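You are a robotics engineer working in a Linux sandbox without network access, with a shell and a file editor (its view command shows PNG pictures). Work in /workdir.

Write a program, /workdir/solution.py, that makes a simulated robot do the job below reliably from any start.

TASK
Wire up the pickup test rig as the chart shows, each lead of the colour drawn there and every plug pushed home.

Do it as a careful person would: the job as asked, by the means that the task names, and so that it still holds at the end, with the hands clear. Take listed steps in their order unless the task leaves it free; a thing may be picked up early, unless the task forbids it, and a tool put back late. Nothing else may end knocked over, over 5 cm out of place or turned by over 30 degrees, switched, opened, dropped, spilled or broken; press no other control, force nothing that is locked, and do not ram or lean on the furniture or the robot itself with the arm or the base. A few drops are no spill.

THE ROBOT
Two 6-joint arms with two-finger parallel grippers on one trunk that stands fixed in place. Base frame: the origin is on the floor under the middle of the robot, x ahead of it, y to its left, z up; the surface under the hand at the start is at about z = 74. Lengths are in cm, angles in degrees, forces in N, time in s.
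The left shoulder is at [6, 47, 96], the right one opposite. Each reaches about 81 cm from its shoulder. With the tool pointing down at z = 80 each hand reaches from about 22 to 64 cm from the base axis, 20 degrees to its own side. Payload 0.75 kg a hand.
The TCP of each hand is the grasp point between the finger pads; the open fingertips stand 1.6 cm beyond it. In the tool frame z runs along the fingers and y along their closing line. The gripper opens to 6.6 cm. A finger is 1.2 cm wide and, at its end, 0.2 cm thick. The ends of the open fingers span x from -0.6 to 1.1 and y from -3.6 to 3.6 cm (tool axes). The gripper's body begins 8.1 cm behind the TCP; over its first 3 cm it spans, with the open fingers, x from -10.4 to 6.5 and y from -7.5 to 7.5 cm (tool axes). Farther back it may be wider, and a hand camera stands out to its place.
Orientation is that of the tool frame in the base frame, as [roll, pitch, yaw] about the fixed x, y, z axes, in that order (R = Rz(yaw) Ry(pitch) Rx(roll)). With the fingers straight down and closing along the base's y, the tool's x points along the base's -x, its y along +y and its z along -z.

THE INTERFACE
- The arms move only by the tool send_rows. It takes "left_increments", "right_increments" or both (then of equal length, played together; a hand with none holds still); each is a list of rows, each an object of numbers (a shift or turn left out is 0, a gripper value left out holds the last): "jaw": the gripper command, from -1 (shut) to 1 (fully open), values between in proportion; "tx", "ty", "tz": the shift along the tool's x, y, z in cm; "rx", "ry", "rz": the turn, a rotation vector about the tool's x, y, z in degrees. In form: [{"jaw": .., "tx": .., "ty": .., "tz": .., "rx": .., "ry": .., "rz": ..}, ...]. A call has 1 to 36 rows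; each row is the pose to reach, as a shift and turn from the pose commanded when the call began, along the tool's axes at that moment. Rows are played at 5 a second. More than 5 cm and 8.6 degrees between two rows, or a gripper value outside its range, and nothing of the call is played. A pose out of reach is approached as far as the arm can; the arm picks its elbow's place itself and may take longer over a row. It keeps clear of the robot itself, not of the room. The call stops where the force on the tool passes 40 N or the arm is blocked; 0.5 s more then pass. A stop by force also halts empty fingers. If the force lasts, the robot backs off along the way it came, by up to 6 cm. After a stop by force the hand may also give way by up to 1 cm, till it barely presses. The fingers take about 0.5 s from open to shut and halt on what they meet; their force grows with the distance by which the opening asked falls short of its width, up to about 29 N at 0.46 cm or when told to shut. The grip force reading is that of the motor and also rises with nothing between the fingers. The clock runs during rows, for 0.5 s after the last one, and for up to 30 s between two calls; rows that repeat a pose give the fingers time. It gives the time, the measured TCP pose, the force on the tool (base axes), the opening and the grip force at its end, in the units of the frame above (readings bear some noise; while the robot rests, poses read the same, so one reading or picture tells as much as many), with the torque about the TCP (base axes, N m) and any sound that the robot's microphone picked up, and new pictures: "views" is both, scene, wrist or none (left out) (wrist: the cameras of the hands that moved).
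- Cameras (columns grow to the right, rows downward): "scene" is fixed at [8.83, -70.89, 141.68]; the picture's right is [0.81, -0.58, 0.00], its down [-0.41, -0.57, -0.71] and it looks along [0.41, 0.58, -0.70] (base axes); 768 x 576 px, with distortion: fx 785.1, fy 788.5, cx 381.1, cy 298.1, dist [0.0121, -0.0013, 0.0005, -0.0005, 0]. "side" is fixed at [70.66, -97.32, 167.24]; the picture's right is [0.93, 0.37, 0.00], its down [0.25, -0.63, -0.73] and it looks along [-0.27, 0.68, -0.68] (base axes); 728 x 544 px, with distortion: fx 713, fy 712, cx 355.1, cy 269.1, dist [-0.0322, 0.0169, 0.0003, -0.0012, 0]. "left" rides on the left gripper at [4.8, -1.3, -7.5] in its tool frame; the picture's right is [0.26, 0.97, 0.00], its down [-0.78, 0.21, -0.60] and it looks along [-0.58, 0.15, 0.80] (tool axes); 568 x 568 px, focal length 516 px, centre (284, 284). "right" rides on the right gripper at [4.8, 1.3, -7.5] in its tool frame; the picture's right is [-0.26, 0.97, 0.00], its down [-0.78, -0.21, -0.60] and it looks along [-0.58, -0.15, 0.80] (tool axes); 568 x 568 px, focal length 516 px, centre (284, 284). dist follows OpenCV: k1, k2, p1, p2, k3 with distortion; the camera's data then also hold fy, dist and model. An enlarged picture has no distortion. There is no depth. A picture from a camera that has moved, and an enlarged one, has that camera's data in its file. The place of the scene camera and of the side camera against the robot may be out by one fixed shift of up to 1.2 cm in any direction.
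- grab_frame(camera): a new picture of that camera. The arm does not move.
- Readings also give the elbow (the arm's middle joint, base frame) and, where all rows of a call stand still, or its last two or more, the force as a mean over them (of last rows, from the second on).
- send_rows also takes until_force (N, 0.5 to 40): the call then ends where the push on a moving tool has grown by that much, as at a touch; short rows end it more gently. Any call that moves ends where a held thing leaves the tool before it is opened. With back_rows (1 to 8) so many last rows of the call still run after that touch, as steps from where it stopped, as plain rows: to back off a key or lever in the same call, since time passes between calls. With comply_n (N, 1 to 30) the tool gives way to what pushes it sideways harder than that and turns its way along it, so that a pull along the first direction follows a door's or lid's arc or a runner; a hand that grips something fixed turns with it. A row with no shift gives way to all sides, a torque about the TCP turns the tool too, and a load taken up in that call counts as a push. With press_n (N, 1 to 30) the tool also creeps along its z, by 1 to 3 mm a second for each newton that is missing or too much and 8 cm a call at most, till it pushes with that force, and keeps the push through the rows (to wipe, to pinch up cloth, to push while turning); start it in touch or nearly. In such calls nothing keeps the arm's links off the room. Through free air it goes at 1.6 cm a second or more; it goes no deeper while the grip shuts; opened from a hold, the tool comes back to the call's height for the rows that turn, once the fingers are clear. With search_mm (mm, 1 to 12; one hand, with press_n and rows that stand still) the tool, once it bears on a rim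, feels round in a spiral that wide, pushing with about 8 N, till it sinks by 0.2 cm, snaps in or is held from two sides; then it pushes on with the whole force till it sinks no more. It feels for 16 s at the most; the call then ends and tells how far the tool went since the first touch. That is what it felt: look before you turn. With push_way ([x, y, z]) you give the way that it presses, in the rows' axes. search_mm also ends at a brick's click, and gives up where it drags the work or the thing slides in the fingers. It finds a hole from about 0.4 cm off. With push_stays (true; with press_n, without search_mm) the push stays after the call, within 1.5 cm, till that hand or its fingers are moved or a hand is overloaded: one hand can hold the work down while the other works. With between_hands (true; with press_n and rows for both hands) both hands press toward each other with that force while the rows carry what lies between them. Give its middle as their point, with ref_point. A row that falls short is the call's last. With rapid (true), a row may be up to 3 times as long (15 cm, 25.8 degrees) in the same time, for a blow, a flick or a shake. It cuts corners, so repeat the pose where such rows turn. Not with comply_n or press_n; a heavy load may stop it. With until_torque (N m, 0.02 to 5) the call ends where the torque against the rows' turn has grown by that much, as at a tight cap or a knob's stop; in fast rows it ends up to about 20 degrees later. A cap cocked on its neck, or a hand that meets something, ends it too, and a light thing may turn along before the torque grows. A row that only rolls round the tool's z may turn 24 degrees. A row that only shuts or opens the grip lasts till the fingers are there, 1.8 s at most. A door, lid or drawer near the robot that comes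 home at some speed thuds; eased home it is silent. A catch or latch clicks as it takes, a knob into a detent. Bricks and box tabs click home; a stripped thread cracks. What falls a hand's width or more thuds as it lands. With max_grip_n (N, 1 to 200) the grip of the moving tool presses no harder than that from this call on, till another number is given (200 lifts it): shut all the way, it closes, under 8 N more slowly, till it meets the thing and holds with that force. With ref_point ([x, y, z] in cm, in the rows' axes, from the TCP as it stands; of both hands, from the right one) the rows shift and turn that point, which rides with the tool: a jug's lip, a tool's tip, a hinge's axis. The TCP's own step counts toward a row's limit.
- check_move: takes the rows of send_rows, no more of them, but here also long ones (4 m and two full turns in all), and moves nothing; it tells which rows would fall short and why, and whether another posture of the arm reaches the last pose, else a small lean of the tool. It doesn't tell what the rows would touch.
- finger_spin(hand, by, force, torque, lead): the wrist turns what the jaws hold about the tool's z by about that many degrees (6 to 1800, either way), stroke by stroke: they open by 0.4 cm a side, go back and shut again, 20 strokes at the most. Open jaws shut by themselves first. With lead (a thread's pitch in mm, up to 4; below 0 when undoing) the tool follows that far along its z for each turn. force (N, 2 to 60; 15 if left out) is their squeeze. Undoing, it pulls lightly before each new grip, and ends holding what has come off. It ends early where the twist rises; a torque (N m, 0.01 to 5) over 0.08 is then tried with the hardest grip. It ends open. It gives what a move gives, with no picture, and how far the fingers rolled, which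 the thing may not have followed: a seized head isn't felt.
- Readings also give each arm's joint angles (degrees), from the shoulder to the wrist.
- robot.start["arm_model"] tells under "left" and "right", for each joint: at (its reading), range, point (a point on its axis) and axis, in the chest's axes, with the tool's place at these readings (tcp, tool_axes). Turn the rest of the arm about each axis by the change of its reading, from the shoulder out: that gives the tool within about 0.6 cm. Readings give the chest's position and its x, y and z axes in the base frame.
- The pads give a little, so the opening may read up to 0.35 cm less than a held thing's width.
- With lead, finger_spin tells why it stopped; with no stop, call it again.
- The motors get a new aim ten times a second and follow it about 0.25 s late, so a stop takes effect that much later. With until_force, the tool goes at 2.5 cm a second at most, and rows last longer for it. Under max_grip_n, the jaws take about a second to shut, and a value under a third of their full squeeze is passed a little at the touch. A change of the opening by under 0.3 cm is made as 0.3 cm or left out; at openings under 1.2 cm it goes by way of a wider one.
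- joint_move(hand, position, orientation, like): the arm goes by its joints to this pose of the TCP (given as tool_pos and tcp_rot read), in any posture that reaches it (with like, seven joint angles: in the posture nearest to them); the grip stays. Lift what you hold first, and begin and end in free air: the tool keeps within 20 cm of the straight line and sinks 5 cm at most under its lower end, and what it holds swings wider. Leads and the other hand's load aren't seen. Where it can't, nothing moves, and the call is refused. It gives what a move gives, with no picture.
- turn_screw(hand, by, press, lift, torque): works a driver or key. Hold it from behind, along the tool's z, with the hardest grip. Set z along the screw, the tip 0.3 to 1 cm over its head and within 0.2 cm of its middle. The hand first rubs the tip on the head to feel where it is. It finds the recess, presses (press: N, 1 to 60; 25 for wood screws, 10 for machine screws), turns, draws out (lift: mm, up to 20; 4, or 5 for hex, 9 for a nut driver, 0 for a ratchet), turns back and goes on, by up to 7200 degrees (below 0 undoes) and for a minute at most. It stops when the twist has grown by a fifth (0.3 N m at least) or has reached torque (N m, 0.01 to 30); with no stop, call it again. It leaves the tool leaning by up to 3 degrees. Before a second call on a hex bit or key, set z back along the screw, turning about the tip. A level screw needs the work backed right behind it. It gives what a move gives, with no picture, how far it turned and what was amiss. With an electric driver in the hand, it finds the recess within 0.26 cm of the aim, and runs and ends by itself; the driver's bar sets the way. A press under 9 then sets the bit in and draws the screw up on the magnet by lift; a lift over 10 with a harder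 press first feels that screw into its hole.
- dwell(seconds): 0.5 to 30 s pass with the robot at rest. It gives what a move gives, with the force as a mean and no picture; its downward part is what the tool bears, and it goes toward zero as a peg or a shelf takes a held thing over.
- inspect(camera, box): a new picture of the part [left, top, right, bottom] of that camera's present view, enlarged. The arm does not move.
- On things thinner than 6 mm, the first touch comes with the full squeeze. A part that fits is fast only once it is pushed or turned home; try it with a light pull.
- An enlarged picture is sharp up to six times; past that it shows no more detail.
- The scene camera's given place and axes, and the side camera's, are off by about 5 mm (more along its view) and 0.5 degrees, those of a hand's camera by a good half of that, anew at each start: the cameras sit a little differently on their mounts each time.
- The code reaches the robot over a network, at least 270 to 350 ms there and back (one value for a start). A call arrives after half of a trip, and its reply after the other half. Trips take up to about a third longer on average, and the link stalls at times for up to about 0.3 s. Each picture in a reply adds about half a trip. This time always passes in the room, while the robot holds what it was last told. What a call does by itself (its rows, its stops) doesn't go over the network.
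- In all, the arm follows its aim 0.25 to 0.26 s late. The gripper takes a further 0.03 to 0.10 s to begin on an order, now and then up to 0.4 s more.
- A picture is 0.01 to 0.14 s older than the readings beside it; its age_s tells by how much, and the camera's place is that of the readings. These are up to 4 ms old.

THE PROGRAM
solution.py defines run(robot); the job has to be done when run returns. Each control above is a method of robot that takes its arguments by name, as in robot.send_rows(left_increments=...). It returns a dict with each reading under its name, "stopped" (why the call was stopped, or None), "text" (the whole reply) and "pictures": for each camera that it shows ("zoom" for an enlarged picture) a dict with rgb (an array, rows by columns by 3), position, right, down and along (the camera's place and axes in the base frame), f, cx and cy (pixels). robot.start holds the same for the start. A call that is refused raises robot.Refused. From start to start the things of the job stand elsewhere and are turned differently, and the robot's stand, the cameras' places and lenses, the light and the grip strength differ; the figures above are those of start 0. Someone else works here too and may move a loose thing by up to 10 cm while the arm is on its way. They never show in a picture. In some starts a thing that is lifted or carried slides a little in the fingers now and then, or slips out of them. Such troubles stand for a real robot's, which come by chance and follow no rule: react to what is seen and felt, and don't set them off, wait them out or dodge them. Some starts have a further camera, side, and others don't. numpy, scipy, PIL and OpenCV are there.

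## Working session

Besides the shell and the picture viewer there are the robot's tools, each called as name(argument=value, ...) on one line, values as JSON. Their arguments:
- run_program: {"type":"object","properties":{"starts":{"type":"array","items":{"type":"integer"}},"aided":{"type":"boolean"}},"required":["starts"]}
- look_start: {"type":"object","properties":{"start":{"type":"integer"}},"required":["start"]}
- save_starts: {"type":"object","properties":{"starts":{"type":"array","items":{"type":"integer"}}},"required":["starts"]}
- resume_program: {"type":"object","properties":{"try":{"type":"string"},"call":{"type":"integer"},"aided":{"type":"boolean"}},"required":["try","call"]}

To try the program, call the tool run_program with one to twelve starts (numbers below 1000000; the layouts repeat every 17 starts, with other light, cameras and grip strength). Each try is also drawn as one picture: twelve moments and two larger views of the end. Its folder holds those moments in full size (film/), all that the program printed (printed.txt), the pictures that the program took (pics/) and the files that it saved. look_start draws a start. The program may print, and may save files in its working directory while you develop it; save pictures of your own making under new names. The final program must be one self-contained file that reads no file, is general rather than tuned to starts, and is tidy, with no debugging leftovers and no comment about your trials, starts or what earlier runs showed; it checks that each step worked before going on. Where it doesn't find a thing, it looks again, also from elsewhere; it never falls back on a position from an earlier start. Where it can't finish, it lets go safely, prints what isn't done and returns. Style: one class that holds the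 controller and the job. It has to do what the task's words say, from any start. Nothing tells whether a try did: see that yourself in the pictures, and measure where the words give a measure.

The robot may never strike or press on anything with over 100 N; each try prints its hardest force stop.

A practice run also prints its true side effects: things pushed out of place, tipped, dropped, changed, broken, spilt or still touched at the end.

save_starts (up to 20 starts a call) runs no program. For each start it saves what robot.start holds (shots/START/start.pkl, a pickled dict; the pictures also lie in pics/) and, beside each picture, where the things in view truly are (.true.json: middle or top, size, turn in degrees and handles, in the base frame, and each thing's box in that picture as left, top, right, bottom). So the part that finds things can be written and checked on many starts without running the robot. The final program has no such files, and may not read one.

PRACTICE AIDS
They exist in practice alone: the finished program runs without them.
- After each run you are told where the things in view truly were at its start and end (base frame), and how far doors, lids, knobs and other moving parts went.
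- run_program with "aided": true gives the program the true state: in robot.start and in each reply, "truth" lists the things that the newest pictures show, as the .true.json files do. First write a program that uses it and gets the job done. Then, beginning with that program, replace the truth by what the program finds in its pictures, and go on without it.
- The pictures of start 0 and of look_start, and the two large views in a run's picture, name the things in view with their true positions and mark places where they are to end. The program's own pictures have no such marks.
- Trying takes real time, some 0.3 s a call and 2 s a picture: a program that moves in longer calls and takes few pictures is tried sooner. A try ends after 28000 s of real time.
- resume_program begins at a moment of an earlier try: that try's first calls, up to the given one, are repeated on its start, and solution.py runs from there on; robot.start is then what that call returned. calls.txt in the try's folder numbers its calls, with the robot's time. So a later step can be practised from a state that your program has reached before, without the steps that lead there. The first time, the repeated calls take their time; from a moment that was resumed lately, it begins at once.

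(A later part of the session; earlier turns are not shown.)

```bash
cd /workdir/src; sed -n 1,420p c_class.py
```

```text
# ---------------------------------------------------------------- the controller and the job

class Wiring:
    """Drives both arms and does the job. A step that did not work raises RuntimeError."""

    def __init__(self, robot):
        self.robot, self.reading = robot, {}
        # An arm's grasp is 'plug', 'cord' or None; its plug is the pose of the nearest plug in the tool frame.
        self.arms = {hand: SimpleNamespace(bias=np.zeros(6), way=np.zeros(6), errors=np.zeros(18), tips=np.zeros(3),
                                           sightings=[], wood=None, grasp=None, plug=None) for hand in SIDE}
        self.read(robot.start)
        for hand, arm in self.arms.items():
            arm.command = arm.q + sag(hand, arm.q)
            arm.mounts = [inverse(forward(hand, arm.q)) @ make_view(robot.start['pictures'][hand]).T]
        self.rig = self.lead = None
        self.holes = {}  # sockets with a plug in them, and where their holes were felt
        self.home = set()  # those whose plug has snapped in
        self.lanes = {}  # for each hand, the x at which it last took a lead off the table
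        self.snapped = False

    # ------------------------------------------------------------ readings

    def call(self, control, **arguments):
        reply = getattr(self.robot, control)(**arguments)
        for sound in re.findall(r'\b(?:snap|pop)\b', reply['text']):
            self.snapped = sound == 'snap'
        if 'time' in reply:
            self.read(reply)
        return reply

    def read(self, reply):
        """Keeps the readings. The joint angles are made finer by the tool's pose."""
        self.reading = reply
        weights = np.repeat([100, 30], 3)
        for hand, arm in self.arms.items():
            q = np.delete(reply[hand + '_joint angles'], 2)
            R = Rotation.from_euler('xyz', reply[hand + '_tcp_rot'], degrees=True).as_matrix()
            miss = twist(forward(hand, q), pose(R, reply[hand + '_tool_pos']))
            arm.q = q + np.linalg.lstsq(np.r_[jacobian(hand, q) * weights[:, None], 30 * np.eye(6)],
                                        np.r_[miss * weights, np.zeros(6)], rcond=None)[0]
            arm.width, arm.squeeze = reply[hand + '_gripper_width'], reply[hand + '_grip_force']

    def tool(self, hand, q=None):
        """The true pose of the tool, now or in another posture."""
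        arm = self.arms[hand]
        return stand(arm.errors) @ forward(hand, (arm.q if q is None else q) + arm.errors[:6]) @ pose(p=arm.tips)

    def at(self, hand, point=GRASP):
        return moved(self.tool(hand), point)

    def look(self, hand, reply=None):
        """What a hand's camera sees, with the true poses of the camera and the tool."""
        arm = self.arms[hand]
        view = make_view((reply or self.call('grab_frame', camera=hand))['pictures'][hand])
        view.q, view.mount = arm.q, inverse(forward(hand, arm.q)) @ view.T
        view.width, view.wood = arm.width, arm.wood
        arm.mounts.append(view.mount)
        view.T = true_camera(hand, view, arm.errors)
        view.tool = view.T @ inverse(np.median(arm.mounts, 0) @ offset(arm.errors[6:12])) @ pose(p=arm.tips)
        self.keep(view, hand)  #dev
        return view

    def check(self, hand):
        """Makes sure that the hand has the plug or the cord that it took."""
        arm, grasp = self.arms[hand], self.arms[hand].grasp
        if grasp == 'plug' and .8 < arm.width < 1.5 and arm.squeeze > 8:
            return
        if grasp == 'cord' and arm.width < .8 and cord_in_fingers(self.look(hand), self.lead.colour) > .45:
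            return
        arm.grasp = None
        raise RuntimeError(f'the {hand} hand does not have the {grasp}')

    # ------------------------------------------------------------ planning

    def socket(self, name):
        return np.r_[self.rig + SOCKETS[name], TOP]

    def sockets(self):
        return np.array([self.socket(name) for name in SOCKETS])

    def clearance(self, points):
        """How far points stay from the rig, its plugs and the chart. The table may be touched."""
        (x, y), z = (points[:, :2] - self.rig).T, points[:, 2]
        boxes = BOXES + [(*SOCKETS[name], .7, .7, TOP + 4) for name in self.holes]
        gaps = [np.max([abs(x - bx) - dx, abs(y - by) - dy, z - top], 0) for bx, by, dx, dy, top in boxes]
        chart = np.max([(16 + (z - TABLE) / 2 - x) * .9, abs(y) - 21, z - 102], 0)
        return np.min(gaps + [chart, z - TABLE + 1])

    def solve(self, hand, R, p, point=GRASP, near=None, reach=59.8, gap=.5):
        """The posture that brings a point of the tool to p, or None."""
        arm = self.arms[hand]
        qs, stretch = postures(hand, inverse(stand(arm.errors)) @ pose(R, p - R @ (point + arm.tips)))
        qs = [q for q in qs - arm.errors[:6] if 15 < stretch < reach and (q > LOWEST).all() and (q < HIGHEST).all()]
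        near = arm.q if near is None else near
        q = min(qs, key=lambda q: abs(q - near) @ [0, 0, 0, 1, 1, .5], default=None)
        return q if qs and platform_gap(hand, q) > gap else None

    def place(self, hand, q, p, point, elbow=24):
        """Posture q with its three big joints turned so that a point of the tool is at p, or as near to it as the
        least bend of the elbow allows."""
        q = q.copy()
        for _ in range(8):
            miss = p - moved(self.tool(hand, q), point)
            if length(miss) < .002:
                break
            J = jacobian(hand, q, point)[:3, :3]
            q[:3] += np.linalg.solve(J.T @ J + 1e-4 * np.eye(3), J.T @ miss).clip(-12, 12)
            q[2] = max(q[2], elbow)
        return q

    def within_reach(self, hand, R, p, point=GRASP):
        """p, drawn toward the shoulder till the hand reaches it."""
        while self.solve(hand, R, p, point, reach=59) is None and length((p - SHOULDER[hand]) * LEVEL) > 50:
            p = p - unit((p - SHOULDER[hand]) * LEVEL) / 2
        return p

    def route(self, hand, goal, point=GRASP, via=(), turned_at=1):
        """Postures up to the goal: a point of the tool goes straight from via to via while the wrist turns evenly."""
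        start = q = self.arms[hand].q
        corners = np.array([self.at(hand, point), *via, moved(self.tool(hand, goal), point)])
        marks = np.r_[0, np.cumsum(length(np.diff(corners, axis=0)) + 1e-6)]
        count = int(max(marks[-1] / 1.5, abs(goal - start)[3:].max() / 4 / turned_at, 1))
        path = []
        for part in np.arange(1, count) / count:
            wrist = (start + (goal - start) * min(part / turned_at, 1))[3:]
            q = self.place(hand, np.r_[q[:3], wrist], between(corners, part * marks[-1], marks), point)
            path.append(q)
        return path + [goal]

    def path(self, hand, R, p, point=GRASP, via=(), near=None, turned_at=1):
        goal = self.solve(hand, R, p, point, near)
        if goal is None:
            raise RuntimeError(f'the {hand} hand does not reach that far')
        return self.route(hand, goal, point, via, turned_at)

    # ------------------------------------------------------------ moving

    def play(self, commands, width=None, hold=1, **options):
        """Sends each hand's joint commands as rows."""
        commands = {hand: [*path] + [path[-1]] * hold for hand, path in commands.items()}
        jaw = {} if width is None else {'jaw': 2 * width / OPEN - 1}
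        for start in range(0, len(next(iter(commands.values()))), 36):
            parts = {hand: path[start:start + 36] for hand, path in commands.items()}
            reply = self.call('send_rows', **options, **{
                hand + '_increments': [{**row(hand, self.arms[hand].command, q), **jaw} for q in part]
                for hand, part in parts.items()})
            cut = reply['stopped'] or 'out of reach' in reply['text']
            for hand, part in parts.items():
                self.arms[hand].command = self.arms[hand].q if cut else part[-1]
            if reply['stopped']:
                raise RuntimeError(reply['stopped'])
            if cut:
                break
        return reply

    def steer(self, hand, commands):
        """Plays commands one to a row, with more rows where a step is too long."""
        rows = []
        for a, b in zip([self.arms[hand].command, *commands], commands):
            rows += list(np.linspace(a, b, int(rows_needed(hand, [a, b], 3.5)[0]) + 2)[1:])
        self.play({hand: rows})

    def travel(self, paths, width=None, pace=3.5, hold=1, **options):
        """Takes the hands along their postures. Commands lead by the sag and the friction; the rest is learned."""
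        commands, moving = {}, {}
        for hand, path in paths.items():
            arm = self.arms[hand]
            last, led = arm.q, []
            for q in path:
                moves = abs(q - last) > [.02, .03, .03, .25, .15, .25]
                arm.way, last = np.where(moves, np.sign(q - last), arm.way), np.where(moves, q, last)
                led.append(q + sag(hand, q) + arm.way * FRICTION + arm.bias)
            moving[hand] = last != arm.q
            commands[hand] = np.where(moving[hand], [arm.command, *led], arm.command)
        reply = self.play(paced(commands, pace), width, hold, **options)
        for hand, path in paths.items():
            arm = self.arms[hand]
            if abs(arm.q - path[-1]).max() < 6 and 'out of reach' not in reply['text']:
                rest = arm.command - arm.q - sag(hand, arm.q) - arm.way * FRICTION
                arm.bias = np.where(moving[hand], rest.clip(-1, 1), arm.bias)
        return reply

    def goto(self, hand, R, p, point=GRASP, via=(), near=None, turned_at=1, **options):
        return self.travel({hand: self.path(hand, R, p, point, via, near, turned_at)}, **options)

    def swing_to(self, hand, goal, **options):
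        """Goes by the joints, high above the table."""
        q = self.arms[hand].q
        return self.travel({hand: np.linspace(q, goal, int(abs(goal - q).max() / 4) + 2)[1:]}, **options)

    def shift(self, hand, step, **options):
        goal = self.place(hand, self.arms[hand].q, self.at(hand) + step, GRASP, 32)
        self.travel({hand: self.route(hand, goal)}, **options)

    def settle(self, hand, p, point, tolerance, tries=2):
        for _ in range(tries):
            if length(p - self.at(hand, point)) > tolerance:
                self.travel({hand: [self.place(hand, self.arms[hand].q, p, point)]})

    def grip(self, hand, width):
        self.play({hand: [self.arms[hand].command]}, width, 2)
        return self.arms[hand].width

    def bear(self, hand, q, point=GRASP, force=0 * UP):
        """Takes posture q and pushes there with this force."""
        arm = self.arms[hand]
        arm.way = np.sign(q - arm.q) * (abs(q - arm.q) > .1)
        command = q + sag(hand, q) + arm.bias + arm.way * FRICTION + strain(hand, q, point, force)
        self.steer(hand, np.linspace(arm.command, command, 4)[1:])

    def ease(self, hand):
        self.bear(hand, self.arms[hand].q)

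    def park(self, hand):
        goal = self.solve(hand, lean(0, 0), np.array([36, 62 * SIDE[hand], 104]), near=NEUTRAL)
        for _ in range(3):
            self.swing_to(hand, goal, pace=4.5)
            if abs(self.arms[hand].q - goal).max() < 10:
                return
        raise RuntimeError(f'the {hand} arm does not get out of the way')

    def let_go(self, hand):
        """Opens, and draws the fingers back the way they point."""
        self.arms[hand].grasp = None
        self.grip(hand, 3)
        back = -self.tool(hand)[:3, 2]
        self.shift(hand, back * 6)
        self.shift(hand, back * LEVEL * 8 + UP * np.clip(106 - self.at(hand)[2], 0, 20))

    def withdraw(self, hand):
        if abs(self.at(hand)[1]) < 55 or self.at(hand)[2] < 100:
            self.let_go(hand)
            self.park(hand)

    def make_way(self, hand, p):
        """Takes the other hand away if it is near the place where this one is to work."""
        if (self.at(OTHER[hand]) - p)[1] * SIDE[hand] > -27:
            self.withdraw(OTHER[hand])

    # ------------------------------------------------------------ getting to know the rig and the arms

    def rig_in(self, view):
        """The rig's middle as this view has it, or None."""
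        rough = rough_rig(view)
        spots, sockets = empty_sockets(view, rough), np.array([(*rough + p, TOP) for p in SOCKETS.values()])
        known, seen = match_sockets(view, sockets, spots, 3)
        say('rig', rough, len(known))  #dev
        return rough + (hit(view, spots[seen, :2], TOP) - sockets[known]).mean(0)[:2] if len(known) > 4 else None

    def find_rig(self):
        """Finds the rig roughly: in the fixed cameras, or else in those of the hands."""
        cameras = [name for name in ('scene', 'side') if name in self.robot.start['pictures']]
        places = [self.rig_in(make_view(self.call('grab_frame', camera=name)['pictures'][name])) for name in cameras]
        for hand, x in product(SIDE, (42, 35)):
            if all(place is None for place in places):
                view = self.view_of(hand, np.array([x, 4 * SIDE[hand], TOP]), 42, 0, STEEP)
                places.append(view and self.rig_in(view))
                self.park(hand)
        places = [place for place in places if place is not None]
        if not places:
            raise RuntimeError('the rig is not to be seen')
        self.rig = np.mean(places, 0)

    def view_of(self, hand, aim, distance, swivel, tilts):
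        """Looks at the aim, with the first of these tilts that the arm reaches."""
        mount = self.arms[hand].mounts[0]
        for tilt in tilts:
            R = lean(azimuth_of(aim - SHOULDER[hand]) + swivel * SIDE[hand], tilt)
            q = self.solve(hand, R, aim, moved(mount, UP * distance), NEUTRAL, 58.5)
            if q is not None:
                return self.look(hand, self.swing_to(hand, q, width=OPEN, hold=2, views='wrist'))
        return None

    def fit_errors(self, hand):
        """Fits the errors of the joints, of the camera's mount and of the arm's stand to the sockets seen so far."""
        arm, sockets = self.arms[hand], self.sockets()

        def misses(errors):
            pixels = np.concatenate([project(view, sockets[known], true_camera(hand, view, errors)) - spots
                                     for view, known, spots in arm.sightings]).ravel()
            return np.r_[np.sign(pixels) * np.sqrt(8 * np.log1p(pixels ** 2 / 2)), errors / LIKELY_ERRORS]

        arm.errors = least_squares(misses, arm.errors, method='lm').x

    def calibrate(self, hand):
        """Looks at the empty sockets from many sides, and at the hand's own fingertips."""
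        arm, middle, views = self.arms[hand], np.r_[self.rig, TOP], []
        nearer = unit((SHOULDER[hand] - middle) * LEVEL)
        for swivel, tilt in ((0, 0), (-50, -12), (-100, -28), (0, 18), (50, -12), (100, -28), (25, 8), (-25, 8)):
            view = next(filter(None, (self.view_of(hand, middle + nearer * back, 27, swivel, [tilt])
                                      for back in range(2, 15, 3))), None)
            if view:
                views.append(view)
                spots = empty_sockets(view, self.rig)
                known, seen = match_sockets(view, self.sockets(), spots, 14 if not arm.sightings else 9 if len(arm.sightings) < 3 else 4)
                say('  learn', hand, view.n, len(known))  #dev
                if len(known) > 3:
                    arm.sightings.append((view, known, spots[seen, :2]))
                    self.fit_errors(hand)
            if len(arm.sightings) == 6:
                break
        if len(arm.sightings) < 4:
            raise RuntimeError(f'the {hand} camera does not find the sockets')
        beside = np.r_[self.rig + (0, 27 * SIDE[hand]), TABLE]
        views = [self.view_of(hand, beside + (dx, 0, 0), 34, 0, STEEP) for dx in (-6, 6)] + views
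        arm.wood, arm.tips = wood_colour(views[:2]), fingertip_shift(views)
        say('tips', hand, arm.tips, 'errors', arm.errors)  #dev

    def prepare(self):
        for hand, arm in self.arms.items():
            self.park(hand)
            T = forward(hand, arm.command)
            self.call('joint_move', hand=hand, position=T[:3, 3].tolist(), like=np.insert(arm.command, 2, 0).tolist(),
                      orientation=Rotation.from_matrix(T[:3, :3]).as_euler('xyz', degrees=True).tolist())
        self.find_rig()
        for hand in SIDE:
            self.calibrate(hand)
            self.park(hand)
        shift = np.mean([arm.errors[15:17] for arm in self.arms.values()], 0)
        self.rig -= shift
        for arm in self.arms.values():
            arm.errors[15:17] -= shift
        say('rig', self.rig, shift)  #dev

    # ------------------------------------------------------------ picking a lead up

    def search_table(self, hand, out):
        """The plugs of the lead's colour that lie on the table on this hand's side."""
        aims = [np.r_[self.rig + (dx, out * SIDE[hand]), TABLE] for dx in (-13, 0, 13)]
        self.make_way(hand, aims[1])
        views = list(filter(None, (self.view_of(hand, aim, 34, 0, STEEP) for aim in aims)))
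        points = grid(np.r_[self.rig + (2, 33 * SIDE[hand]), TABLE + .6], (29, 15, 0), .3)
        say('  table views', [v.n for v in views])  #dev
        return find_plugs(views, self.lead.colour, points[points[:, 0] > 19.5], FLAT_AXES, .5, FLAT) if views else []

    def views_of_rig(self):
        """Both hands in turn look down on the rig."""
        views = []
        for hand in SIDE:
            self.withdraw(OTHER[hand])
            aims = [np.r_[self.rig + (dx, dy * SIDE[hand]), TOP] for dx, dy in ((-9, 10), (9, 10), (7, -3), (-7, -3))]
            views += filter(None, (self.view_of(hand, aim, 34, 0, STEEP) for aim in aims))
            self.park(hand)
        say('  rig views', [v.n for v in views])  #dev
        return views

    def search_rig(self):
        """The loose plugs of the lead's colour on the rig or beside it, however they lie."""
        points = grid(np.r_[self.rig, TABLE + 5], (24, 22, 4.4), .4)
        points = points[points[:, 0] > 22]
        if self.lead.colour == 'black':
            x, y = (points[:, :2] - self.rig).T
            points = points[(abs(x - 13.5) > 1.8) | (abs(y) > 15.5)]  # the pickups' bars are black too
        for hole in self.holes.values():
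            points = points[length((points - hole) * [1, 1, .3]) > 1.2]
        return find_plugs(self.views_of_rig(), self.lead.colour, points, ALL_AXES, .42)

    def best_hold(self, hand, p, axis, point, tilts, skews):
        """The best way for a hand to come down on a thing along this axis: its cost and the tool's orientation.
        The hand may come askew, since the shutting fingers turn the thing."""
        ways = []
        for skew, roll, tilt in product(skews, range(0, 360, 5), tilts):
            along = turn(UP * skew) @ axis
            closing = turn(along * roll) @ unit(np.cross(along, UP) + 1e-6)
            if abs(closing[2]) < .35:
                cost = abs(skew) / 10 + abs(closing[2]) * 16 + abs(tilt - tilts[0]) / 10
                ways.append((cost, grasp_frame(along, closing, tilt)))
        for cost, R in sorted(ways, key=lambda way: way[0]):
            T = pose(R, p - R @ point)
            if (self.clearance(moved(T, HAND)) > .8 and self.clearance(moved(T, finger_points(2.2)) + UP * .65) > 0
                    and all(self.solve(hand, R, p + UP * z, point, reach=59.3) is not None for z in (0, 6))):
                return cost, R
        return np.inf, None

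    def hold_for(self, hand, plug, grasp):
        """How to take a lying plug, or the cord just behind it: the cost, the orientation, and which point of the
        tool goes to which place."""
        if grasp == 'plug':
            place, point, tilts, skews = plug.middle - plug.axis * .1, TABLE_GRASP, [TILT], range(-35, 36, 5)
        else:
            place = plug.middle - plug.axis * 4.3
            place[2] = max(place[2] - .3, TABLE + .25)
            depth = np.clip(min(self.clearance(place[None]), place[2] - TABLE), .25, 1)
            point, tilts, skews = np.array([.3, 0, 1.55 - depth]), (80, 65, 95, 110), (-20, 0, 20)
        cost, R = self.best_hold(hand, place, plug.axis, point, tilts, skews)
        return SimpleNamespace(cost=cost, R=R, place=place, point=point)

    def opening_for(self, view, plug, closing):
        """How wide to open, and how far to go aside, so that the fingers take this plug but no neighbour."""
        faces, points = {-1: 1.7, 1: 1.7}, grid(plug.middle, (4, 4, 0), .25)
        for other in [other for colour in PIN for other in find_plugs([view], colour, points, FLAT_AXES, .45, FLAT)]:
            gap = (other.middle - plug.middle) @ closing
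            if abs(gap) > .8 and abs((other.middle - plug.middle) @ plug.axis) < 2.5:
                faces[np.sign(gap)] = min(faces[np.sign(gap)], max(.6, abs(gap) / 2 - .1))
        return faces[1] + faces[-1], closing * (faces[1] - faces[-1]) / 2

    def shut(self, hand, grasp, plug):
        """Takes a plug or its cord, and keeps where the plug is in the tool frame."""
        arm, tool = self.arms[hand], self.tool(hand)
        middle, axis = moved(inverse(tool), plug.middle), plug.axis @ tool[:3, :3]
        self.grip(hand, 0)
        if grasp == 'plug':
            middle, axis, self.lead.askew = middle * [1, 0, 1], turn(ACROSS * TILT) @ UP, False
        arm.grasp, arm.plug = grasp, SimpleNamespace(middle=middle, axis=axis)

    def pick(self, hand, plug, grasp):
        """Looks at a lying plug from close by, comes down till the fingertips bear lightly, and lifts it."""
        width, aside = 3.4, 0
        for lift in (6, 2.5):
            hold = self.hold_for(hand, plug, grasp)
            if hold.R is None:
                raise RuntimeError('the plug lies out of reach')
            way = dict(via=[plug.middle + UP * 16], near=NEUTRAL, turned_at=.7) if lift == 6 else {}
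            p = self.within_reach(hand, hold.R, plug.middle + aside + UP * lift, TABLE_GRASP)
            view = self.look(hand, self.goto(hand, hold.R, p, TABLE_GRASP, **way, width=width, hold=2, views='wrist'))
            axes = [turn(UP * angle) @ plug.axis for angle in range(-45, 46, 15)]
            found = find_plugs([view], self.lead.colour, grid(plug.middle, (1.7, 1.7, 0), .2), axes, .4, FLAT)
            say('  pick view', view.n, [(p.middle - plug.middle, round(p.score, 2)) for p in found])  #dev
            if not found:
```

```bash
cd /workdir/src; sed -n 420,700p c_class.py
```

```text
            if not found:
                self.lead.tried.append((plug.middle, None))
                raise RuntimeError('the plug is no longer there')
            plug = max(found, key=lambda other: other.score - .2 * length(other.middle - plug.middle))
            if lift == 6:
                width, aside = self.opening_for(view, plug, unit(hold.R[:, 1] * LEVEL))
        aim = self.hold_for(hand, plug, grasp).place + aside
        if grasp == 'cord':
            self.goto(hand, hold.R, aim + UP * 2.5, hold.point)
        self.settle(hand, aim + UP, hold.point, .1)
        self.settle(hand, aim, hold.point, .15, 1)
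        self.bear(hand, self.place(hand, self.arms[hand].q, aim - UP * .3, hold.point), hold.point, -3 * UP)
        self.shut(hand, grasp, plug)
        self.ease(hand)
        say('  closed', self.arms[hand].width, 'opening', width, 'at', self.at(hand, hold.point) - aim)  #dev
        self.shift(hand, UP * (TOP + 9 - aim[2]), pace=2.5)
        self.check(hand)

    def options(self, plugs):
        """The ways to pick the lead up, with their costs. Best is a plug in the hand that is to put it in."""
        lead = self.lead
        for plug in plugs:
            crowd = sum(2 * max(0, 2.6 - length(plug.middle - other.middle)) for other in plugs if other is not plug)
            for hand, grasp, cost in ((lead.worker, 'plug', 0), (lead.helper, 'cord', 8), (lead.worker, 'cord', 10)):
                tries = sum(length(plug.middle - p) < 1.2 for p, how in lead.tried if how in (grasp, None))
                cost += 4 * tries + crowd + self.hold_for(hand, plug, grasp).cost - 15 * plug.score
                if cost < np.inf:
                    yield SimpleNamespace(cost=cost, tries=tries, hand=hand, plug=plug, grasp=grasp)

    def fetch(self):
        """Looks for the lead, first where it is likeliest to be, and picks it up."""
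        lead, options = self.lead, []
        searches = [partial(self.search_table, hand, out) for hand in (lead.side, OTHER[lead.side]) for out in (27, 38)]
        searches.insert(0 if lead.carried else 2, self.search_rig)
        for search in searches:
            plugs = search()
            say('  found', [(p.middle, p.axis, round(p.score, 2)) for p in plugs])  #dev
            options += self.options(plugs)
            if any(not option.tries and option.plug.score > .56 for option in options):
                break
        if not options:
            raise RuntimeError('no loose plug is within reach')
        best = min(options, key=lambda option: option.cost)
        say('  option', round(best.cost, 1), best.plug.middle, best.grasp, best.hand)  #dev
        lead.tried.append((best.plug.middle, best.grasp))
        if len(lead.tried) == 1:
            self.lanes[best.hand] = best.plug.middle[0]
        self.make_way(best.hand, best.plug.middle)
        self.pick(best.hand, best.plug, best.grasp)

    # ------------------------------------------------------------ from hand to hand

    def plugs_in_air(self, hand, aim, spread, ceiling):
        """Looks from two sides for plugs that hang within about spread of the aim."""
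        views = []
        for azimuth in (-42 * SIDE[hand], -78 * SIDE[hand]):
            R = lean(azimuth, TILT)
            p = self.within_reach(hand, R, aim - heading(azimuth) * (4 + 1.35 * spread))
            views.append(self.look(hand, self.goto(hand, R, p, width=OPEN, hold=3, views='wrist')))
        points = grid(aim, (spread + 1, spread + 1, spread), .3)
        axes = [-UP] + [axis for axis in ALL_AXES if 20 < slant_of(axis) < 100]
        plugs = find_plugs(views, self.lead.colour, points[(points[:, 2] > TOP + 3) & (points[:, 2] < ceiling)], axes, .45)
        say('  hanging', [v.n for v in views], [(p.middle - aim, p.axis, round(p.score, 2)) for p in plugs])  #dev
        return plugs

    def hanging_plug(self, hand, guess, spread, ceiling):
        """Finds the plug that hangs near the guess, in ever wider searches. An odd find gets a closer look."""
        for more in (0, 3, 6):
            plugs = self.plugs_in_air(hand, guess + UP * more, spread + more, ceiling)
            if plugs and spread + more > 3 and (more or hand == self.lead.worker or slant_of(plugs[0].axis) > 15):
                plugs = self.plugs_in_air(hand, plugs[0].middle, 3, ceiling)
            if plugs:
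                return plugs[0]
        raise RuntimeError('no plug hangs there')

    def carrying(self, hand):
        """The orientation in which a hand carries its end of the lead."""
        return lean(FACING[hand], TILT if self.arms[hand].grasp == 'plug' else CORD_TILT)

    def dangle(self, hand):
        """A hand lifts the lead by one end till it hangs free. Gives the plug that the other hand sees at the lower
        end."""
        arm = self.arms[hand]
        top = np.array([self.rig[0] - 7, 5 * SIDE[hand], 121 if arm.grasp == 'plug' else 114])
        p = self.at(hand, arm.plug.middle)
        via = [(*p[:2], max(p[2], 100)), (min(p[0], self.rig[0] + 6), p[1], max(p[2], top[2] - 4))]
        self.lead.carried = True
        self.goto(hand, self.carrying(hand), top, arm.plug.middle, via)
        self.check(hand)
        return self.hanging_plug(OTHER[hand], np.array([top[0] + 4, 3.5 * SIDE[hand], 100]), 6, top[2] - 4)

    def side_for(self, hand, p, point, axis, frame):
        """The azimuth to come from to p, with the orientation that frame gives for it. A plug that hangs aslant is
        to point to one side."""
        azimuths = FACING[hand] + np.arange(-50, 91, 10) * SIDE[hand]
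        for azimuth in sorted(azimuths, key=lambda a: max(abs(axis @ heading(a)), .2) + abs(a - FACING[hand]) / 300):
            if all(self.solve(hand, frame(azimuth), p - heading(azimuth) * back, point) is not None for back in (0, 7)):
                return azimuth
        return FACING[hand]

    def hand_cord(self):
        """The worker lifts the lead by one end, and the helper pinches the cord above the other plug. A plug that
        hangs aslant has a kink in its cord, and is pinched above that."""
        helper, plug = self.lead.helper, self.dangle(self.lead.worker)
        kink = ramp(slant_of(plug.axis), 15, 45)
        p, point = plug.middle - plug.axis * 4.3 + UP * (1.2 + 1.8 * kink), PINCH - UP * .7 * kink
        azimuth = self.side_for(helper, p, point, plug.axis, partial(lean, tilt=CORD_TILT))
        R, ahead = lean(azimuth, CORD_TILT), heading(azimuth)
        say('  pinch', p, 'kink', kink, 'azimuth', azimuth)  #dev
        self.goto(helper, R, p - ahead * (4 + 3 * kink), point)
        self.goto(helper, R, p, point, pace=2)
        self.settle(helper, p, point, .3)
        self.shut(helper, 'cord', plug)
        back = -heading(FACING[helper])
        self.goto(helper, self.carrying(helper), p + back * 7 + UP * 8, PINCH, [p + back * 6], hold=2)
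        self.check(helper)

    def take(self, plug, azimuth, slant=0):
        """The worker takes a hanging plug, with the hand rolled aside by at least this slant. The body holds well
        only by its flats, so fingers that meet its corners come again from another side."""
        worker, aim = self.lead.worker, plug.middle - plug.axis * .1
        for swivel in (-30, 30, 0):
            ways = azimuth + np.array([1, .7, .4, 0]) * swivel * SIDE[worker]
            way = next((a for a in ways if self.solve(worker, taking(plug.axis, a, slant), aim) is not None), azimuth)
            R = taking(plug.axis, way, slant)
            self.grip(worker, 3.6)
            self.goto(worker, R, aim - heading(way) * 3.5)
            self.goto(worker, R, aim, pace=1.5)
            self.settle(worker, aim, GRASP, .15)
            self.shut(worker, 'plug', plug)
            say('  take', int((way - azimuth) * SIDE[worker]), self.arms[worker].width, self.look(worker).n)  #dev
            if self.arms[worker].width < .8 or 1.03 < self.arms[worker].width < 1.185:
                break
        self.check(worker)

    def take_first(self):
        """The helper lifts the lead by its cord, and the worker takes the plug at the lower end, rolled so that the
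        top of its hand passes the cord."""
        worker, helper = self.lead.worker, self.lead.helper
        self.make_way(helper, np.r_[self.rig[0], 0, TOP])
        plug = self.dangle(helper)
        self.take(plug, self.side_for(worker, plug.middle, GRASP, plug.axis, partial(taking, plug.axis, slant=18)), 18)

    def take_second(self, first, second):
        """The worker takes the plug that hangs right below the helper's fingers, and the helper lets go. This is
        done on that side of the first socket from which the way to the second twists the cord least."""
        worker, helper, arm = self.lead.worker, self.lead.helper, self.arms[self.lead.helper]
        place = self.socket(first) + (-7 if SOCKETS[second][0] < SOCKETS[first][0] else 6, 0, 13)
        for _ in range(2):
            R = upright(arm.plug.axis, FACING[helper])
            p = self.within_reach(helper, R, place, arm.plug.middle)
            self.goto(helper, R, p, arm.plug.middle)
            self.check(helper)
            plug = self.hanging_plug(worker, p, 3, p[2] + 9)
            if slant_of(plug.axis) < 18:
                break
            tool = self.tool(helper)
            arm.plug = SimpleNamespace(middle=moved(inverse(tool), plug.middle), axis=plug.axis @ tool[:3, :3])
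        self.take(plug, FACING[worker])
        self.let_go(helper)

    def let_down(self):
        """The worker lets go of its end of the lead, about where that will hang from the helper."""
        paths = {}
        with suppress(RuntimeError):
            for hand, z, rise in ((self.lead.helper, 110, 5), (self.lead.worker, 101, 5)):
                plug = self.arms[hand].plug
                p = np.array([self.rig[0] - 7, 4.5 * SIDE[hand], z])
                via = [self.at(hand, plug.middle) + UP * rise]
                paths[hand] = self.path(hand, self.carrying(hand), p, plug.middle, via)
            self.travel(paths, pace=2.5)
        self.let_go(self.lead.worker)

    # ------------------------------------------------------------ plugging in

    def approaches(self, hand, name):
        """The azimuths to come from, and how good each is: clear of plugs and the robot, with the wrist bent."""
        socket, scores = self.socket(name), {}
        others = np.reshape([self.socket(other) - socket for other in self.holes if other != name], (-1, 3))
        for azimuth in azimuth_of(socket - SHOULDER[hand]) + np.arange(-60, 61, 5):
            R = lean(azimuth, TILT)
            qs = [self.solve(hand, R, socket + UP * z, near=NEUTRAL, reach=59.6) for z in (BODY, 8)]
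            if all(q is not None for q in qs):
                back, aside = -others @ heading(azimuth), abs(others @ heading(azimuth + 90))
                room = (aside - np.minimum(2.2 + back / 4, 4.4))[abs(back - 7) < 9].min(initial=2)
                free = min(self.clearance(moved(self.tool(hand, qs[0]), HAND)), 1) + min(platform_gap(hand, qs[0]), 2.5)
                bend = min(30, *(abs(q[4]) for q in qs))
                scores[azimuth] = 10 * room + 6 * free + bend / 3 - abs(azimuth - FACING[hand]) / 15
        return scores

    def approach(self, hand, name):
        scores = self.approaches(hand, name)
        if not scores:
            raise RuntimeError(f'the {hand} hand does not reach {name}')
        say('  approach', name, max(scores, key=scores.get), max(scores.values()))  #dev
        return max(scores, key=scores.get)

    def find_tip(self, hand, socket, azimuth):
        """Lowers the plug toward the socket and sees how it sits in the fingers. Gives its tip in the tool frame,
        and the last view."""
        arm, colour = self.arms[hand], self.lead.colour
        for _ in range(3):
            before, R = arm.plug, upright(arm.plug.axis, azimuth)
            tip = before.middle + before.axis * (BODY + PIN[colour])
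            views = [self.look(hand, self.goto(hand, R, socket + UP * z, tip, pace=2.5, hold=2, views='wrist'))
                     for z in (4.8, 3.1, 1.6)]
            self.check(hand)
            plug = held_plug(views[::-1], colour, before)
            say('  in hand', views[-1].n, plug.middle, 'was', before.middle, 'tilt', tilt_of(plug.axis), tilt_of(before.axis), plug.score)  #dev
            if -18 < tilt_of(plug.axis) - TILT < 13:
                arm.plug = SimpleNamespace(middle=plug.middle, axis=unit(plug.axis * [1, 0, 1]))
                if abs(tilt_of(plug.axis) - tilt_of(before.axis)) < 7:
                    return plug.middle + plug.axis * (BODY + PIN[colour]), views[-1]
            self.shift(hand, UP * 9)
        self.lead.askew = True
        raise RuntimeError('the plug has turned in the fingers')

    def stroke(self, hand, p, tip, wrist, touch=True):
        """Goes up and comes down on p with the wrist still. The three big joints slide all the way, so that their
        friction is known and the tip lands where it should. Gives where it got to."""
        arm = self.arms[hand]
        q = self.place(hand, np.r_[arm.q[:3], wrist.q], p, tip)
        above = self.place(hand, q, p + UP * 1.2, tip)
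        run_up = above - DOWNWARD * [.9, 2.4, 2.2, 0, 0, 0]
        path = [above + (above - q) * .7, run_up, run_up, *np.linspace(run_up, above, 4)[1:],
                *np.linspace(above, q, 4)[1:]]
        if touch:
            path += list(np.linspace(q, self.place(hand, q, p - UP * .35, tip) + strain(hand, q, tip, -4 * UP), 5)[1:])
        path = path + np.r_[(sag(hand, q) + arm.bias + DOWNWARD * FRICTION)[:3], wrist.command - wrist.q]
        self.steer(hand, [(arm.command + path[0] + (above - q) * .7) / 2, *path])
        arm.way[:3] = DOWNWARD[:3]
        if not touch:
            arm.bias[:3] += (q - arm.q)[:3].clip(-1, 1)
        return self.at(hand, tip)

    def find_hole(self, hand, socket, tip, azimuth):
        """Sets the tip down beside the hole, sees the way from there, and feels for the hole. Gives it, or None."""
        arm, aside = self.arms[hand], heading(azimuth + 90) * .9 * SIDE[hand]
        lookout = socket + UP * 1.1 - heading(azimuth) * 1.2 + aside
        self.goto(hand, upright(arm.plug.axis, azimuth), lookout + UP * .7, tip, pace=2)
        wrist = SimpleNamespace(q=arm.q[3:], command=arm.command[3:])
        for _ in range(2):
            p = self.stroke(hand, lookout, tip, wrist, False)
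            if length(p - lookout) < .4:
                break
        view = self.look(hand)
        uv, contrast = hole_pixel(view, socket, .7)
        eye, sight = view.T[:3, 3], ray(view, uv)
        hole = eye + sight * ((socket - eye) @ sight) if contrast > .35 else socket
        along = unit(sight * LEVEL)
        across = np.cross(UP, along)
        self.loc = loc = lambda e: np.array([e @ along, e @ across, e[2]])  #dev
        say('  dry', view.n, loc(p - lookout), 'hole', loc(hole - socket), contrast, 'q', arm.q, 'bias', arm.bias)  #dev
        for _ in range(3):
            aim = hole + across * .9 * SIDE[hand]
            p = self.stroke(hand, aim, tip, wrist)
            if p[2] > aim[2] - .3:
                break
            hole = np.r_[hole[:2], p[2]]
        view = self.look(hand)
        seen_tip = moved(view.tool, tip)
        say('  ref', view.n, 'stroke err', loc(p - aim), 'hole', loc(p + hit(view, hole_pixel(view, hole, .45)[0], seen_tip[2]) - seen_tip - socket))  #dev
        hole, drift = p + hit(view, hole_pixel(view, hole, .45)[0], seen_tip[2]) - seen_tip, (aim - p) * LEVEL * .7
        if abs(hole[2] - socket[2]) > .8:
            return None
        cells = grid((0, 0, 0), (.8, .5, 0), .04)
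        odds = (1 + (cells[:, 0] / .2) ** 2 + (cells[:, 1] / .1) ** 2) ** -2.5
        cells = hole + cells @ [along, across, UP]
        near = np.exp(-.5 * (length(cells[:, None] - cells) / .12) ** 2)
        for k in range(6):
            aim = cells[(near @ odds).argmax()]
            p = self.stroke(hand, aim + drift, tip, wrist)
            say('  try', loc(aim - hole)[:2], 'got', loc(p - hole))  #dev
            if .07 < hole[2] - p[2] < .22:
                self.press(hand, p, tip, self.tool(hand)[:3, :3], -5 * UP)
            self.check(hand)
            if hole[2] - self.at(hand, tip)[2] >= .22:
                return np.r_[self.at(hand, tip)[:2], hole[2]]
            odds *= 1 - .85 * np.exp(-(length((cells - p) * LEVEL) / .11) ** 4)
            drift = drift + (aim - p) * LEVEL * max(.3, 1 / (k + 2))
        return None
```

```bash
cd /workdir/src; sed -n 700,960p c_class.py
```

```text
        return None

    def press(self, hand, hole, point, R, force):
        """Pushes with this force over the hole, with a slow to and fro that gets the joints past their friction."""
        q = self.solve(hand, R, np.r_[hole[:2], self.at(hand, point)[2]], point, reach=59.98, gap=-2)
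        if q is not None and abs(q - self.arms[hand].q).max() < 25:
            rest = q + sag(hand, q) + self.arms[hand].bias + strain(hand, q, point, force)
            swing = (DOWNWARD * FRICTION + strain(hand, q, point, 4 * R[:, 2])) * -np.sign(force[2])
            self.steer(hand, [rest + swing * k for k in (-.5, -1, -1, -.3, .3, .6, .8, 1)])
            say('   press', -force[2], 'tilt', tilt_of(-UP @ R), self.loc(self.at(hand, point) - hole), 'F', self.loc(np.array(self.reading[hand + '_contact_force'])), self.arms[hand].width)  #dev

    def push(self, hand, hole, point, R, pushes, enough=np.inf):
        """Goes through the pushes till the plug snaps in, or the point has gone too deep or off the hole."""
        for force, rock, aside in pushes:
            self.press(hand, hole, point, R @ turn(ACROSS * rock), R[:, 1] * aside - UP * force)
            if self.snapped:
                return self.press(hand, hole, point, R, -12 * UP)
            off = self.at(hand, point) - hole
            if -off[2] > enough or length(off * LEVEL) > .7:
                return

    def draw_out(self, hand, point, R, height):
        """Pulls, harder and harder, till a point of the tool has risen to this height."""
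        start = self.at(hand, point)
        for force in PULLS:
            self.press(hand, start, point, R, UP * force)
            if self.at(hand, point)[2] > height:
                self.ease(hand)
                self.shift(hand, UP * 3)
                return self.check(hand)
        self.ease(hand)
        raise RuntimeError('the plug is stuck')

    def push_by_sleeve(self, hand, hole, R):
        """Takes the plug by its sleeve, so that the fingertips bear on the end of its body, and pushes."""
        height, self.arms[hand].grasp = 2 * BODY + .95, None
        for _ in range(3):
            self.grip(hand, 2)
            self.goto(hand, R, hole + UP * (height + .5), CORNER, pace=1.5)
            self.settle(hand, hole + UP * height, CORNER, .1)
            width = self.grip(hand, 0)
            say('  sleeve', height, width, self.look(hand).n)  #dev
            if .47 < width < .8:
                with suppress(RuntimeError):
                    self.push(hand, hole, CORNER, R, SLEEVE_PUSHES)
                return self.ease(hand)
            height += .45 if width > .8 else -.35 if width > .3 else -.55

    def begin(self, hand, hole, tip, R, view):
        """Pushes lightly. Tells whether the pin went into the hole, rather than the plug through the fingers."""
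        for force, rock in FIRST_PUSHES:
            self.push(hand, hole, tip, R, [(force, rock, 0)])
            shift = 0 if self.snapped else plug_shift(view, self.look(hand), self.arms[hand].plug)
            say('   shift', shift, self.nview)  #dev
            if shift > 9:
                break
            if self.snapped or hole[2] - self.at(hand, tip)[2] > PIN[self.lead.colour] - .8:
                return True
        return False

    def enter(self, hand, name, azimuth):
        """Gets the pin well into the socket's hole. Gives the plug's tip and the tool's orientation. What the hole
        is off along the camera's line of sight is an error of the tip, which the camera can't tell."""
        socket = self.socket(name)
        for _ in range(3):
            tip, view = self.find_tip(hand, socket, azimuth)
            hole = self.find_hole(hand, socket, tip, azimuth)
            if hole is None:
                say('  NO ENTRY')  #dev
                self.shift(hand, UP * 3)
                continue
            R, sight = self.tool(hand)[:3, :3], unit(tip - view.mount[:3, 3])
            error = sight * ((hole - socket) @ R @ sight)
            self.holes[name], tip = hole - R @ error, tip - error
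            if self.begin(hand, self.holes[name], tip, R, view):
                return tip, R
            say('  SHALLOW')  #dev
            self.draw_out(hand, tip, R, self.holes[name][2] + .2)
            del self.holes[name]
        self.lead.askew = True
        raise RuntimeError(f'the plug does not go into {name}')

    def carry(self, socket, azimuth):
        """The worker takes its plug to above the socket, while the helper keeps the rest of the lead out of the way."""
        lead, hand, helper = self.lead, self.lead.worker, self.lead.helper
        helped, R = bool(self.arms[helper].grasp), upright(self.arms[hand].plug.axis, azimuth)
        paths = {hand: self.path(hand, R, socket + UP * 7, via=[socket + UP * (24 if helped else 12)])}
        if helped:
            R = self.carrying(helper)
            p = self.within_reach(helper, R, socket + heading(-105 * SIDE[hand]) * 9 + UP * 19, PINCH)
            paths[helper] = self.path(helper, R, p, PINCH, [p + UP * 10])
        lead.askew = helped
        self.travel(paths)
        say('  carried', self.at(hand) - socket - UP * 7, [self.reading[h + '_contact_force'] for h in paths])  #dev
        if length(self.at(hand) - socket - UP * 7) > 2:
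            raise RuntimeError('the cord is caught')
        lead.askew = False
        if helped:
            self.check(helper)

    def plug_in(self, name):
        """The worker puts its plug into this socket and pushes it home."""
        hand, socket = self.lead.worker, self.socket(name)
        azimuth = self.approach(hand, name)
        self.carry(socket, azimuth)
        self.snapped = False
        tip, R = self.enter(hand, name, azimuth)
        if not self.snapped:
            with suppress(RuntimeError):
                self.push(hand, self.holes[name], tip, R, BODY_PUSHES, PIN[self.lead.colour] + .15)
        self.ease(hand)
        R, back = lean(azimuth, TILT), -heading(azimuth)
        for _ in range(2):
            if not self.snapped:
                self.push_by_sleeve(hand, self.holes[name], R)
        if not self.snapped:
            raise RuntimeError(f'the plug does not snap into {name}')
        self.home.add(name)
        self.arms[hand].grasp = None
        self.grip(hand, 2.2)
        self.shift(hand, UP * 4 + back * 4, pace=2)
        self.goto(hand, R, socket + UP * 13 + back * 10)
        if not self.arms[self.lead.helper].grasp:
            self.shift(hand, UP * 15 + back * 2)

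    def unplug(self, name):
        """The worker draws the plug out of this socket again, and keeps it."""
        hand, hole = self.lead.worker, self.holes[name]
        azimuth, middle = self.approach(hand, name), hole + UP * (BODY if name in self.home else BODY + .5)
        R, back, aim = lean(azimuth, TILT), -heading(azimuth), middle + UP * .15
        self.withdraw(hand)
        self.goto(hand, R, aim + (UP + back) * 3, via=[aim + UP * 26 + back * 3], near=NEUTRAL, turned_at=.6, width=3)
        self.goto(hand, R, aim, pace=1.5)
        self.settle(hand, aim, GRASP, .1)
        self.home.discard(name)
        self.shut(hand, 'plug', SimpleNamespace(middle=middle, axis=-UP))
        self.lead.carried = True
        if self.arms[hand].width > .8:
            self.draw_out(hand, GRASP, R, aim[2] + PIN[self.lead.colour])
        del self.holes[name]
        self.check(hand)

    # ------------------------------------------------------------ the job

    def next_step(self):
        """Does what has to come next, by what the sockets and the hands hold. A lead whose second plug has got away
        is taken out again by its first one."""
        lead = self.lead
        grasp, helped = self.arms[lead.worker].grasp, self.arms[lead.helper].grasp
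        taken = [name for name in lead.sockets if name in self.holes]
        free = [name for name in lead.sockets if name not in taken]
        proud = [name for name in taken if name not in self.home]
        say(' step', lead.colour, taken, proud, grasp, helped, 'call', self.calls, 't', self.reading['time']); self.dump()  #dev
        if proud or (taken and not grasp and not helped):
            self.unplug((proud or taken)[0])
        elif not grasp and taken:
            self.take_second(*taken, *free)
        elif not grasp and helped:
            self.take_first()
        elif not grasp:
            self.fetch()
        elif not taken and not helped:
            self.hand_cord()
        elif grasp == 'plug' and not lead.askew:
            self.plug_in(free[0])
        elif helped:
            self.let_down()
        else:
            self.withdraw(lead.worker)

    def regroup(self):
        """After a step went wrong: finds out what the hands still hold, and gets the empty ones out of the way."""
        for hand, arm in self.arms.items():
            with suppress(RuntimeError, self.robot.Refused):
                self.check(hand)
            if not arm.grasp:
                with suppress(RuntimeError, self.robot.Refused):
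                    self.withdraw(hand)

    def lay(self, hand):
        """Lays the lead that hangs from this hand out beside the rig, where one has been taken away."""
        x, y, z = self.lanes.get(hand, self.rig[0]), self.rig[1], self.at(hand)[2]
        R, far, near = lean(FACING[hand], 30), y + 36 * SIDE[hand], y + 24 * SIDE[hand]
        low = self.within_reach(hand, R, np.array([x, near, TABLE + 3]))
        self.goto(hand, R, low, via=[(x, far, z), (x, far, TABLE + 22)], turned_at=.5)

    def put_down(self):
        """Lets go of the lead close above the table, or above the rig if one end of it is in a socket."""
        lead = self.lead
        loose, lead.carried = not any(name in self.holes for name in lead.sockets), False
        with suppress(RuntimeError, self.robot.Refused):
            if loose and all(arm.grasp for arm in self.arms.values()):
                self.let_down()
        for hand, arm in self.arms.items():
            with suppress(RuntimeError, self.robot.Refused):
                if arm.grasp and loose:
                    self.lay(hand)
                elif arm.grasp:
                    self.shift(hand, UP * (TOP + 8 - self.at(hand)[2]))
            with suppress(RuntimeError, self.robot.Refused):
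                self.withdraw(hand)

    def wire(self, colour, first, second, side):
        """Puts in one lead. The worker does the plugging; it is the hand on the lead's side if that reaches."""
        worker = side if self.approaches(side, first) and self.approaches(side, second) else OTHER[side]
        self.lead = SimpleNamespace(colour=colour, sockets=(first, second), side=side, worker=worker,
                                    helper=OTHER[worker], carried=False, askew=False, tried=[])
        self.resumed()  #dev
        say('==', self.lead, 't', self.reading['time'])  #dev
        troubles = []
        while not self.home >= {first, second}:
            try:
                self.next_step()
            except (RuntimeError, self.robot.Refused) as trouble:
                print(f'{colour} lead: {trouble}')
                say('FAIL', trouble, 'call', self.calls, [arm.width for arm in self.arms.values()]); self.shot()  #dev
                troubles.append(str(trouble)[:40])
                self.regroup()
                if len(troubles) == 12:
                    return self.put_down()
                if troubles.count(troubles[-1]) % 3 == 0:
                    self.put_down()
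        self.shot()  #dev

    def check_rig(self):
        """Looks for sockets that have lost their plug."""
        sightings = dict.fromkeys(self.holes, 0)
        for view in self.views_of_rig():
            spots = empty_sockets(view, self.rig)
            places = hit(view, spots[spots[:, 2] > 2.5, :2], TOP)
            for name in sightings:
                sightings[name] += (length(places - self.socket(name)) < .5).any()
        say('check', sum(sightings.values()), [name for name in sightings if sightings[name]])  #dev
        self.holes = {name: hole for name, hole in self.holes.items() if sightings[name] < 2}
        self.home &= set(self.holes)

    def work(self):
        try:
            self.prepare()
            for _ in range(2):
                for colour, first, second, side in CHART:
                    if not self.home >= {first, second}:
                        self.wire(colour, first, second, side)
                self.check_rig()
                if self.home == set(SOCKETS):
                    break
        except (RuntimeError, self.robot.Refused) as trouble:
            print(f'stopped: {trouble}')
        for hand in SIDE:
            with suppress(RuntimeError, self.robot.Refused):
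                self.withdraw(hand)
        for name in SOCKETS:
            if name not in self.home:
                print(f'not done: {name} has no plug pushed home')


def run(robot):
    Wiring(robot).work()
```

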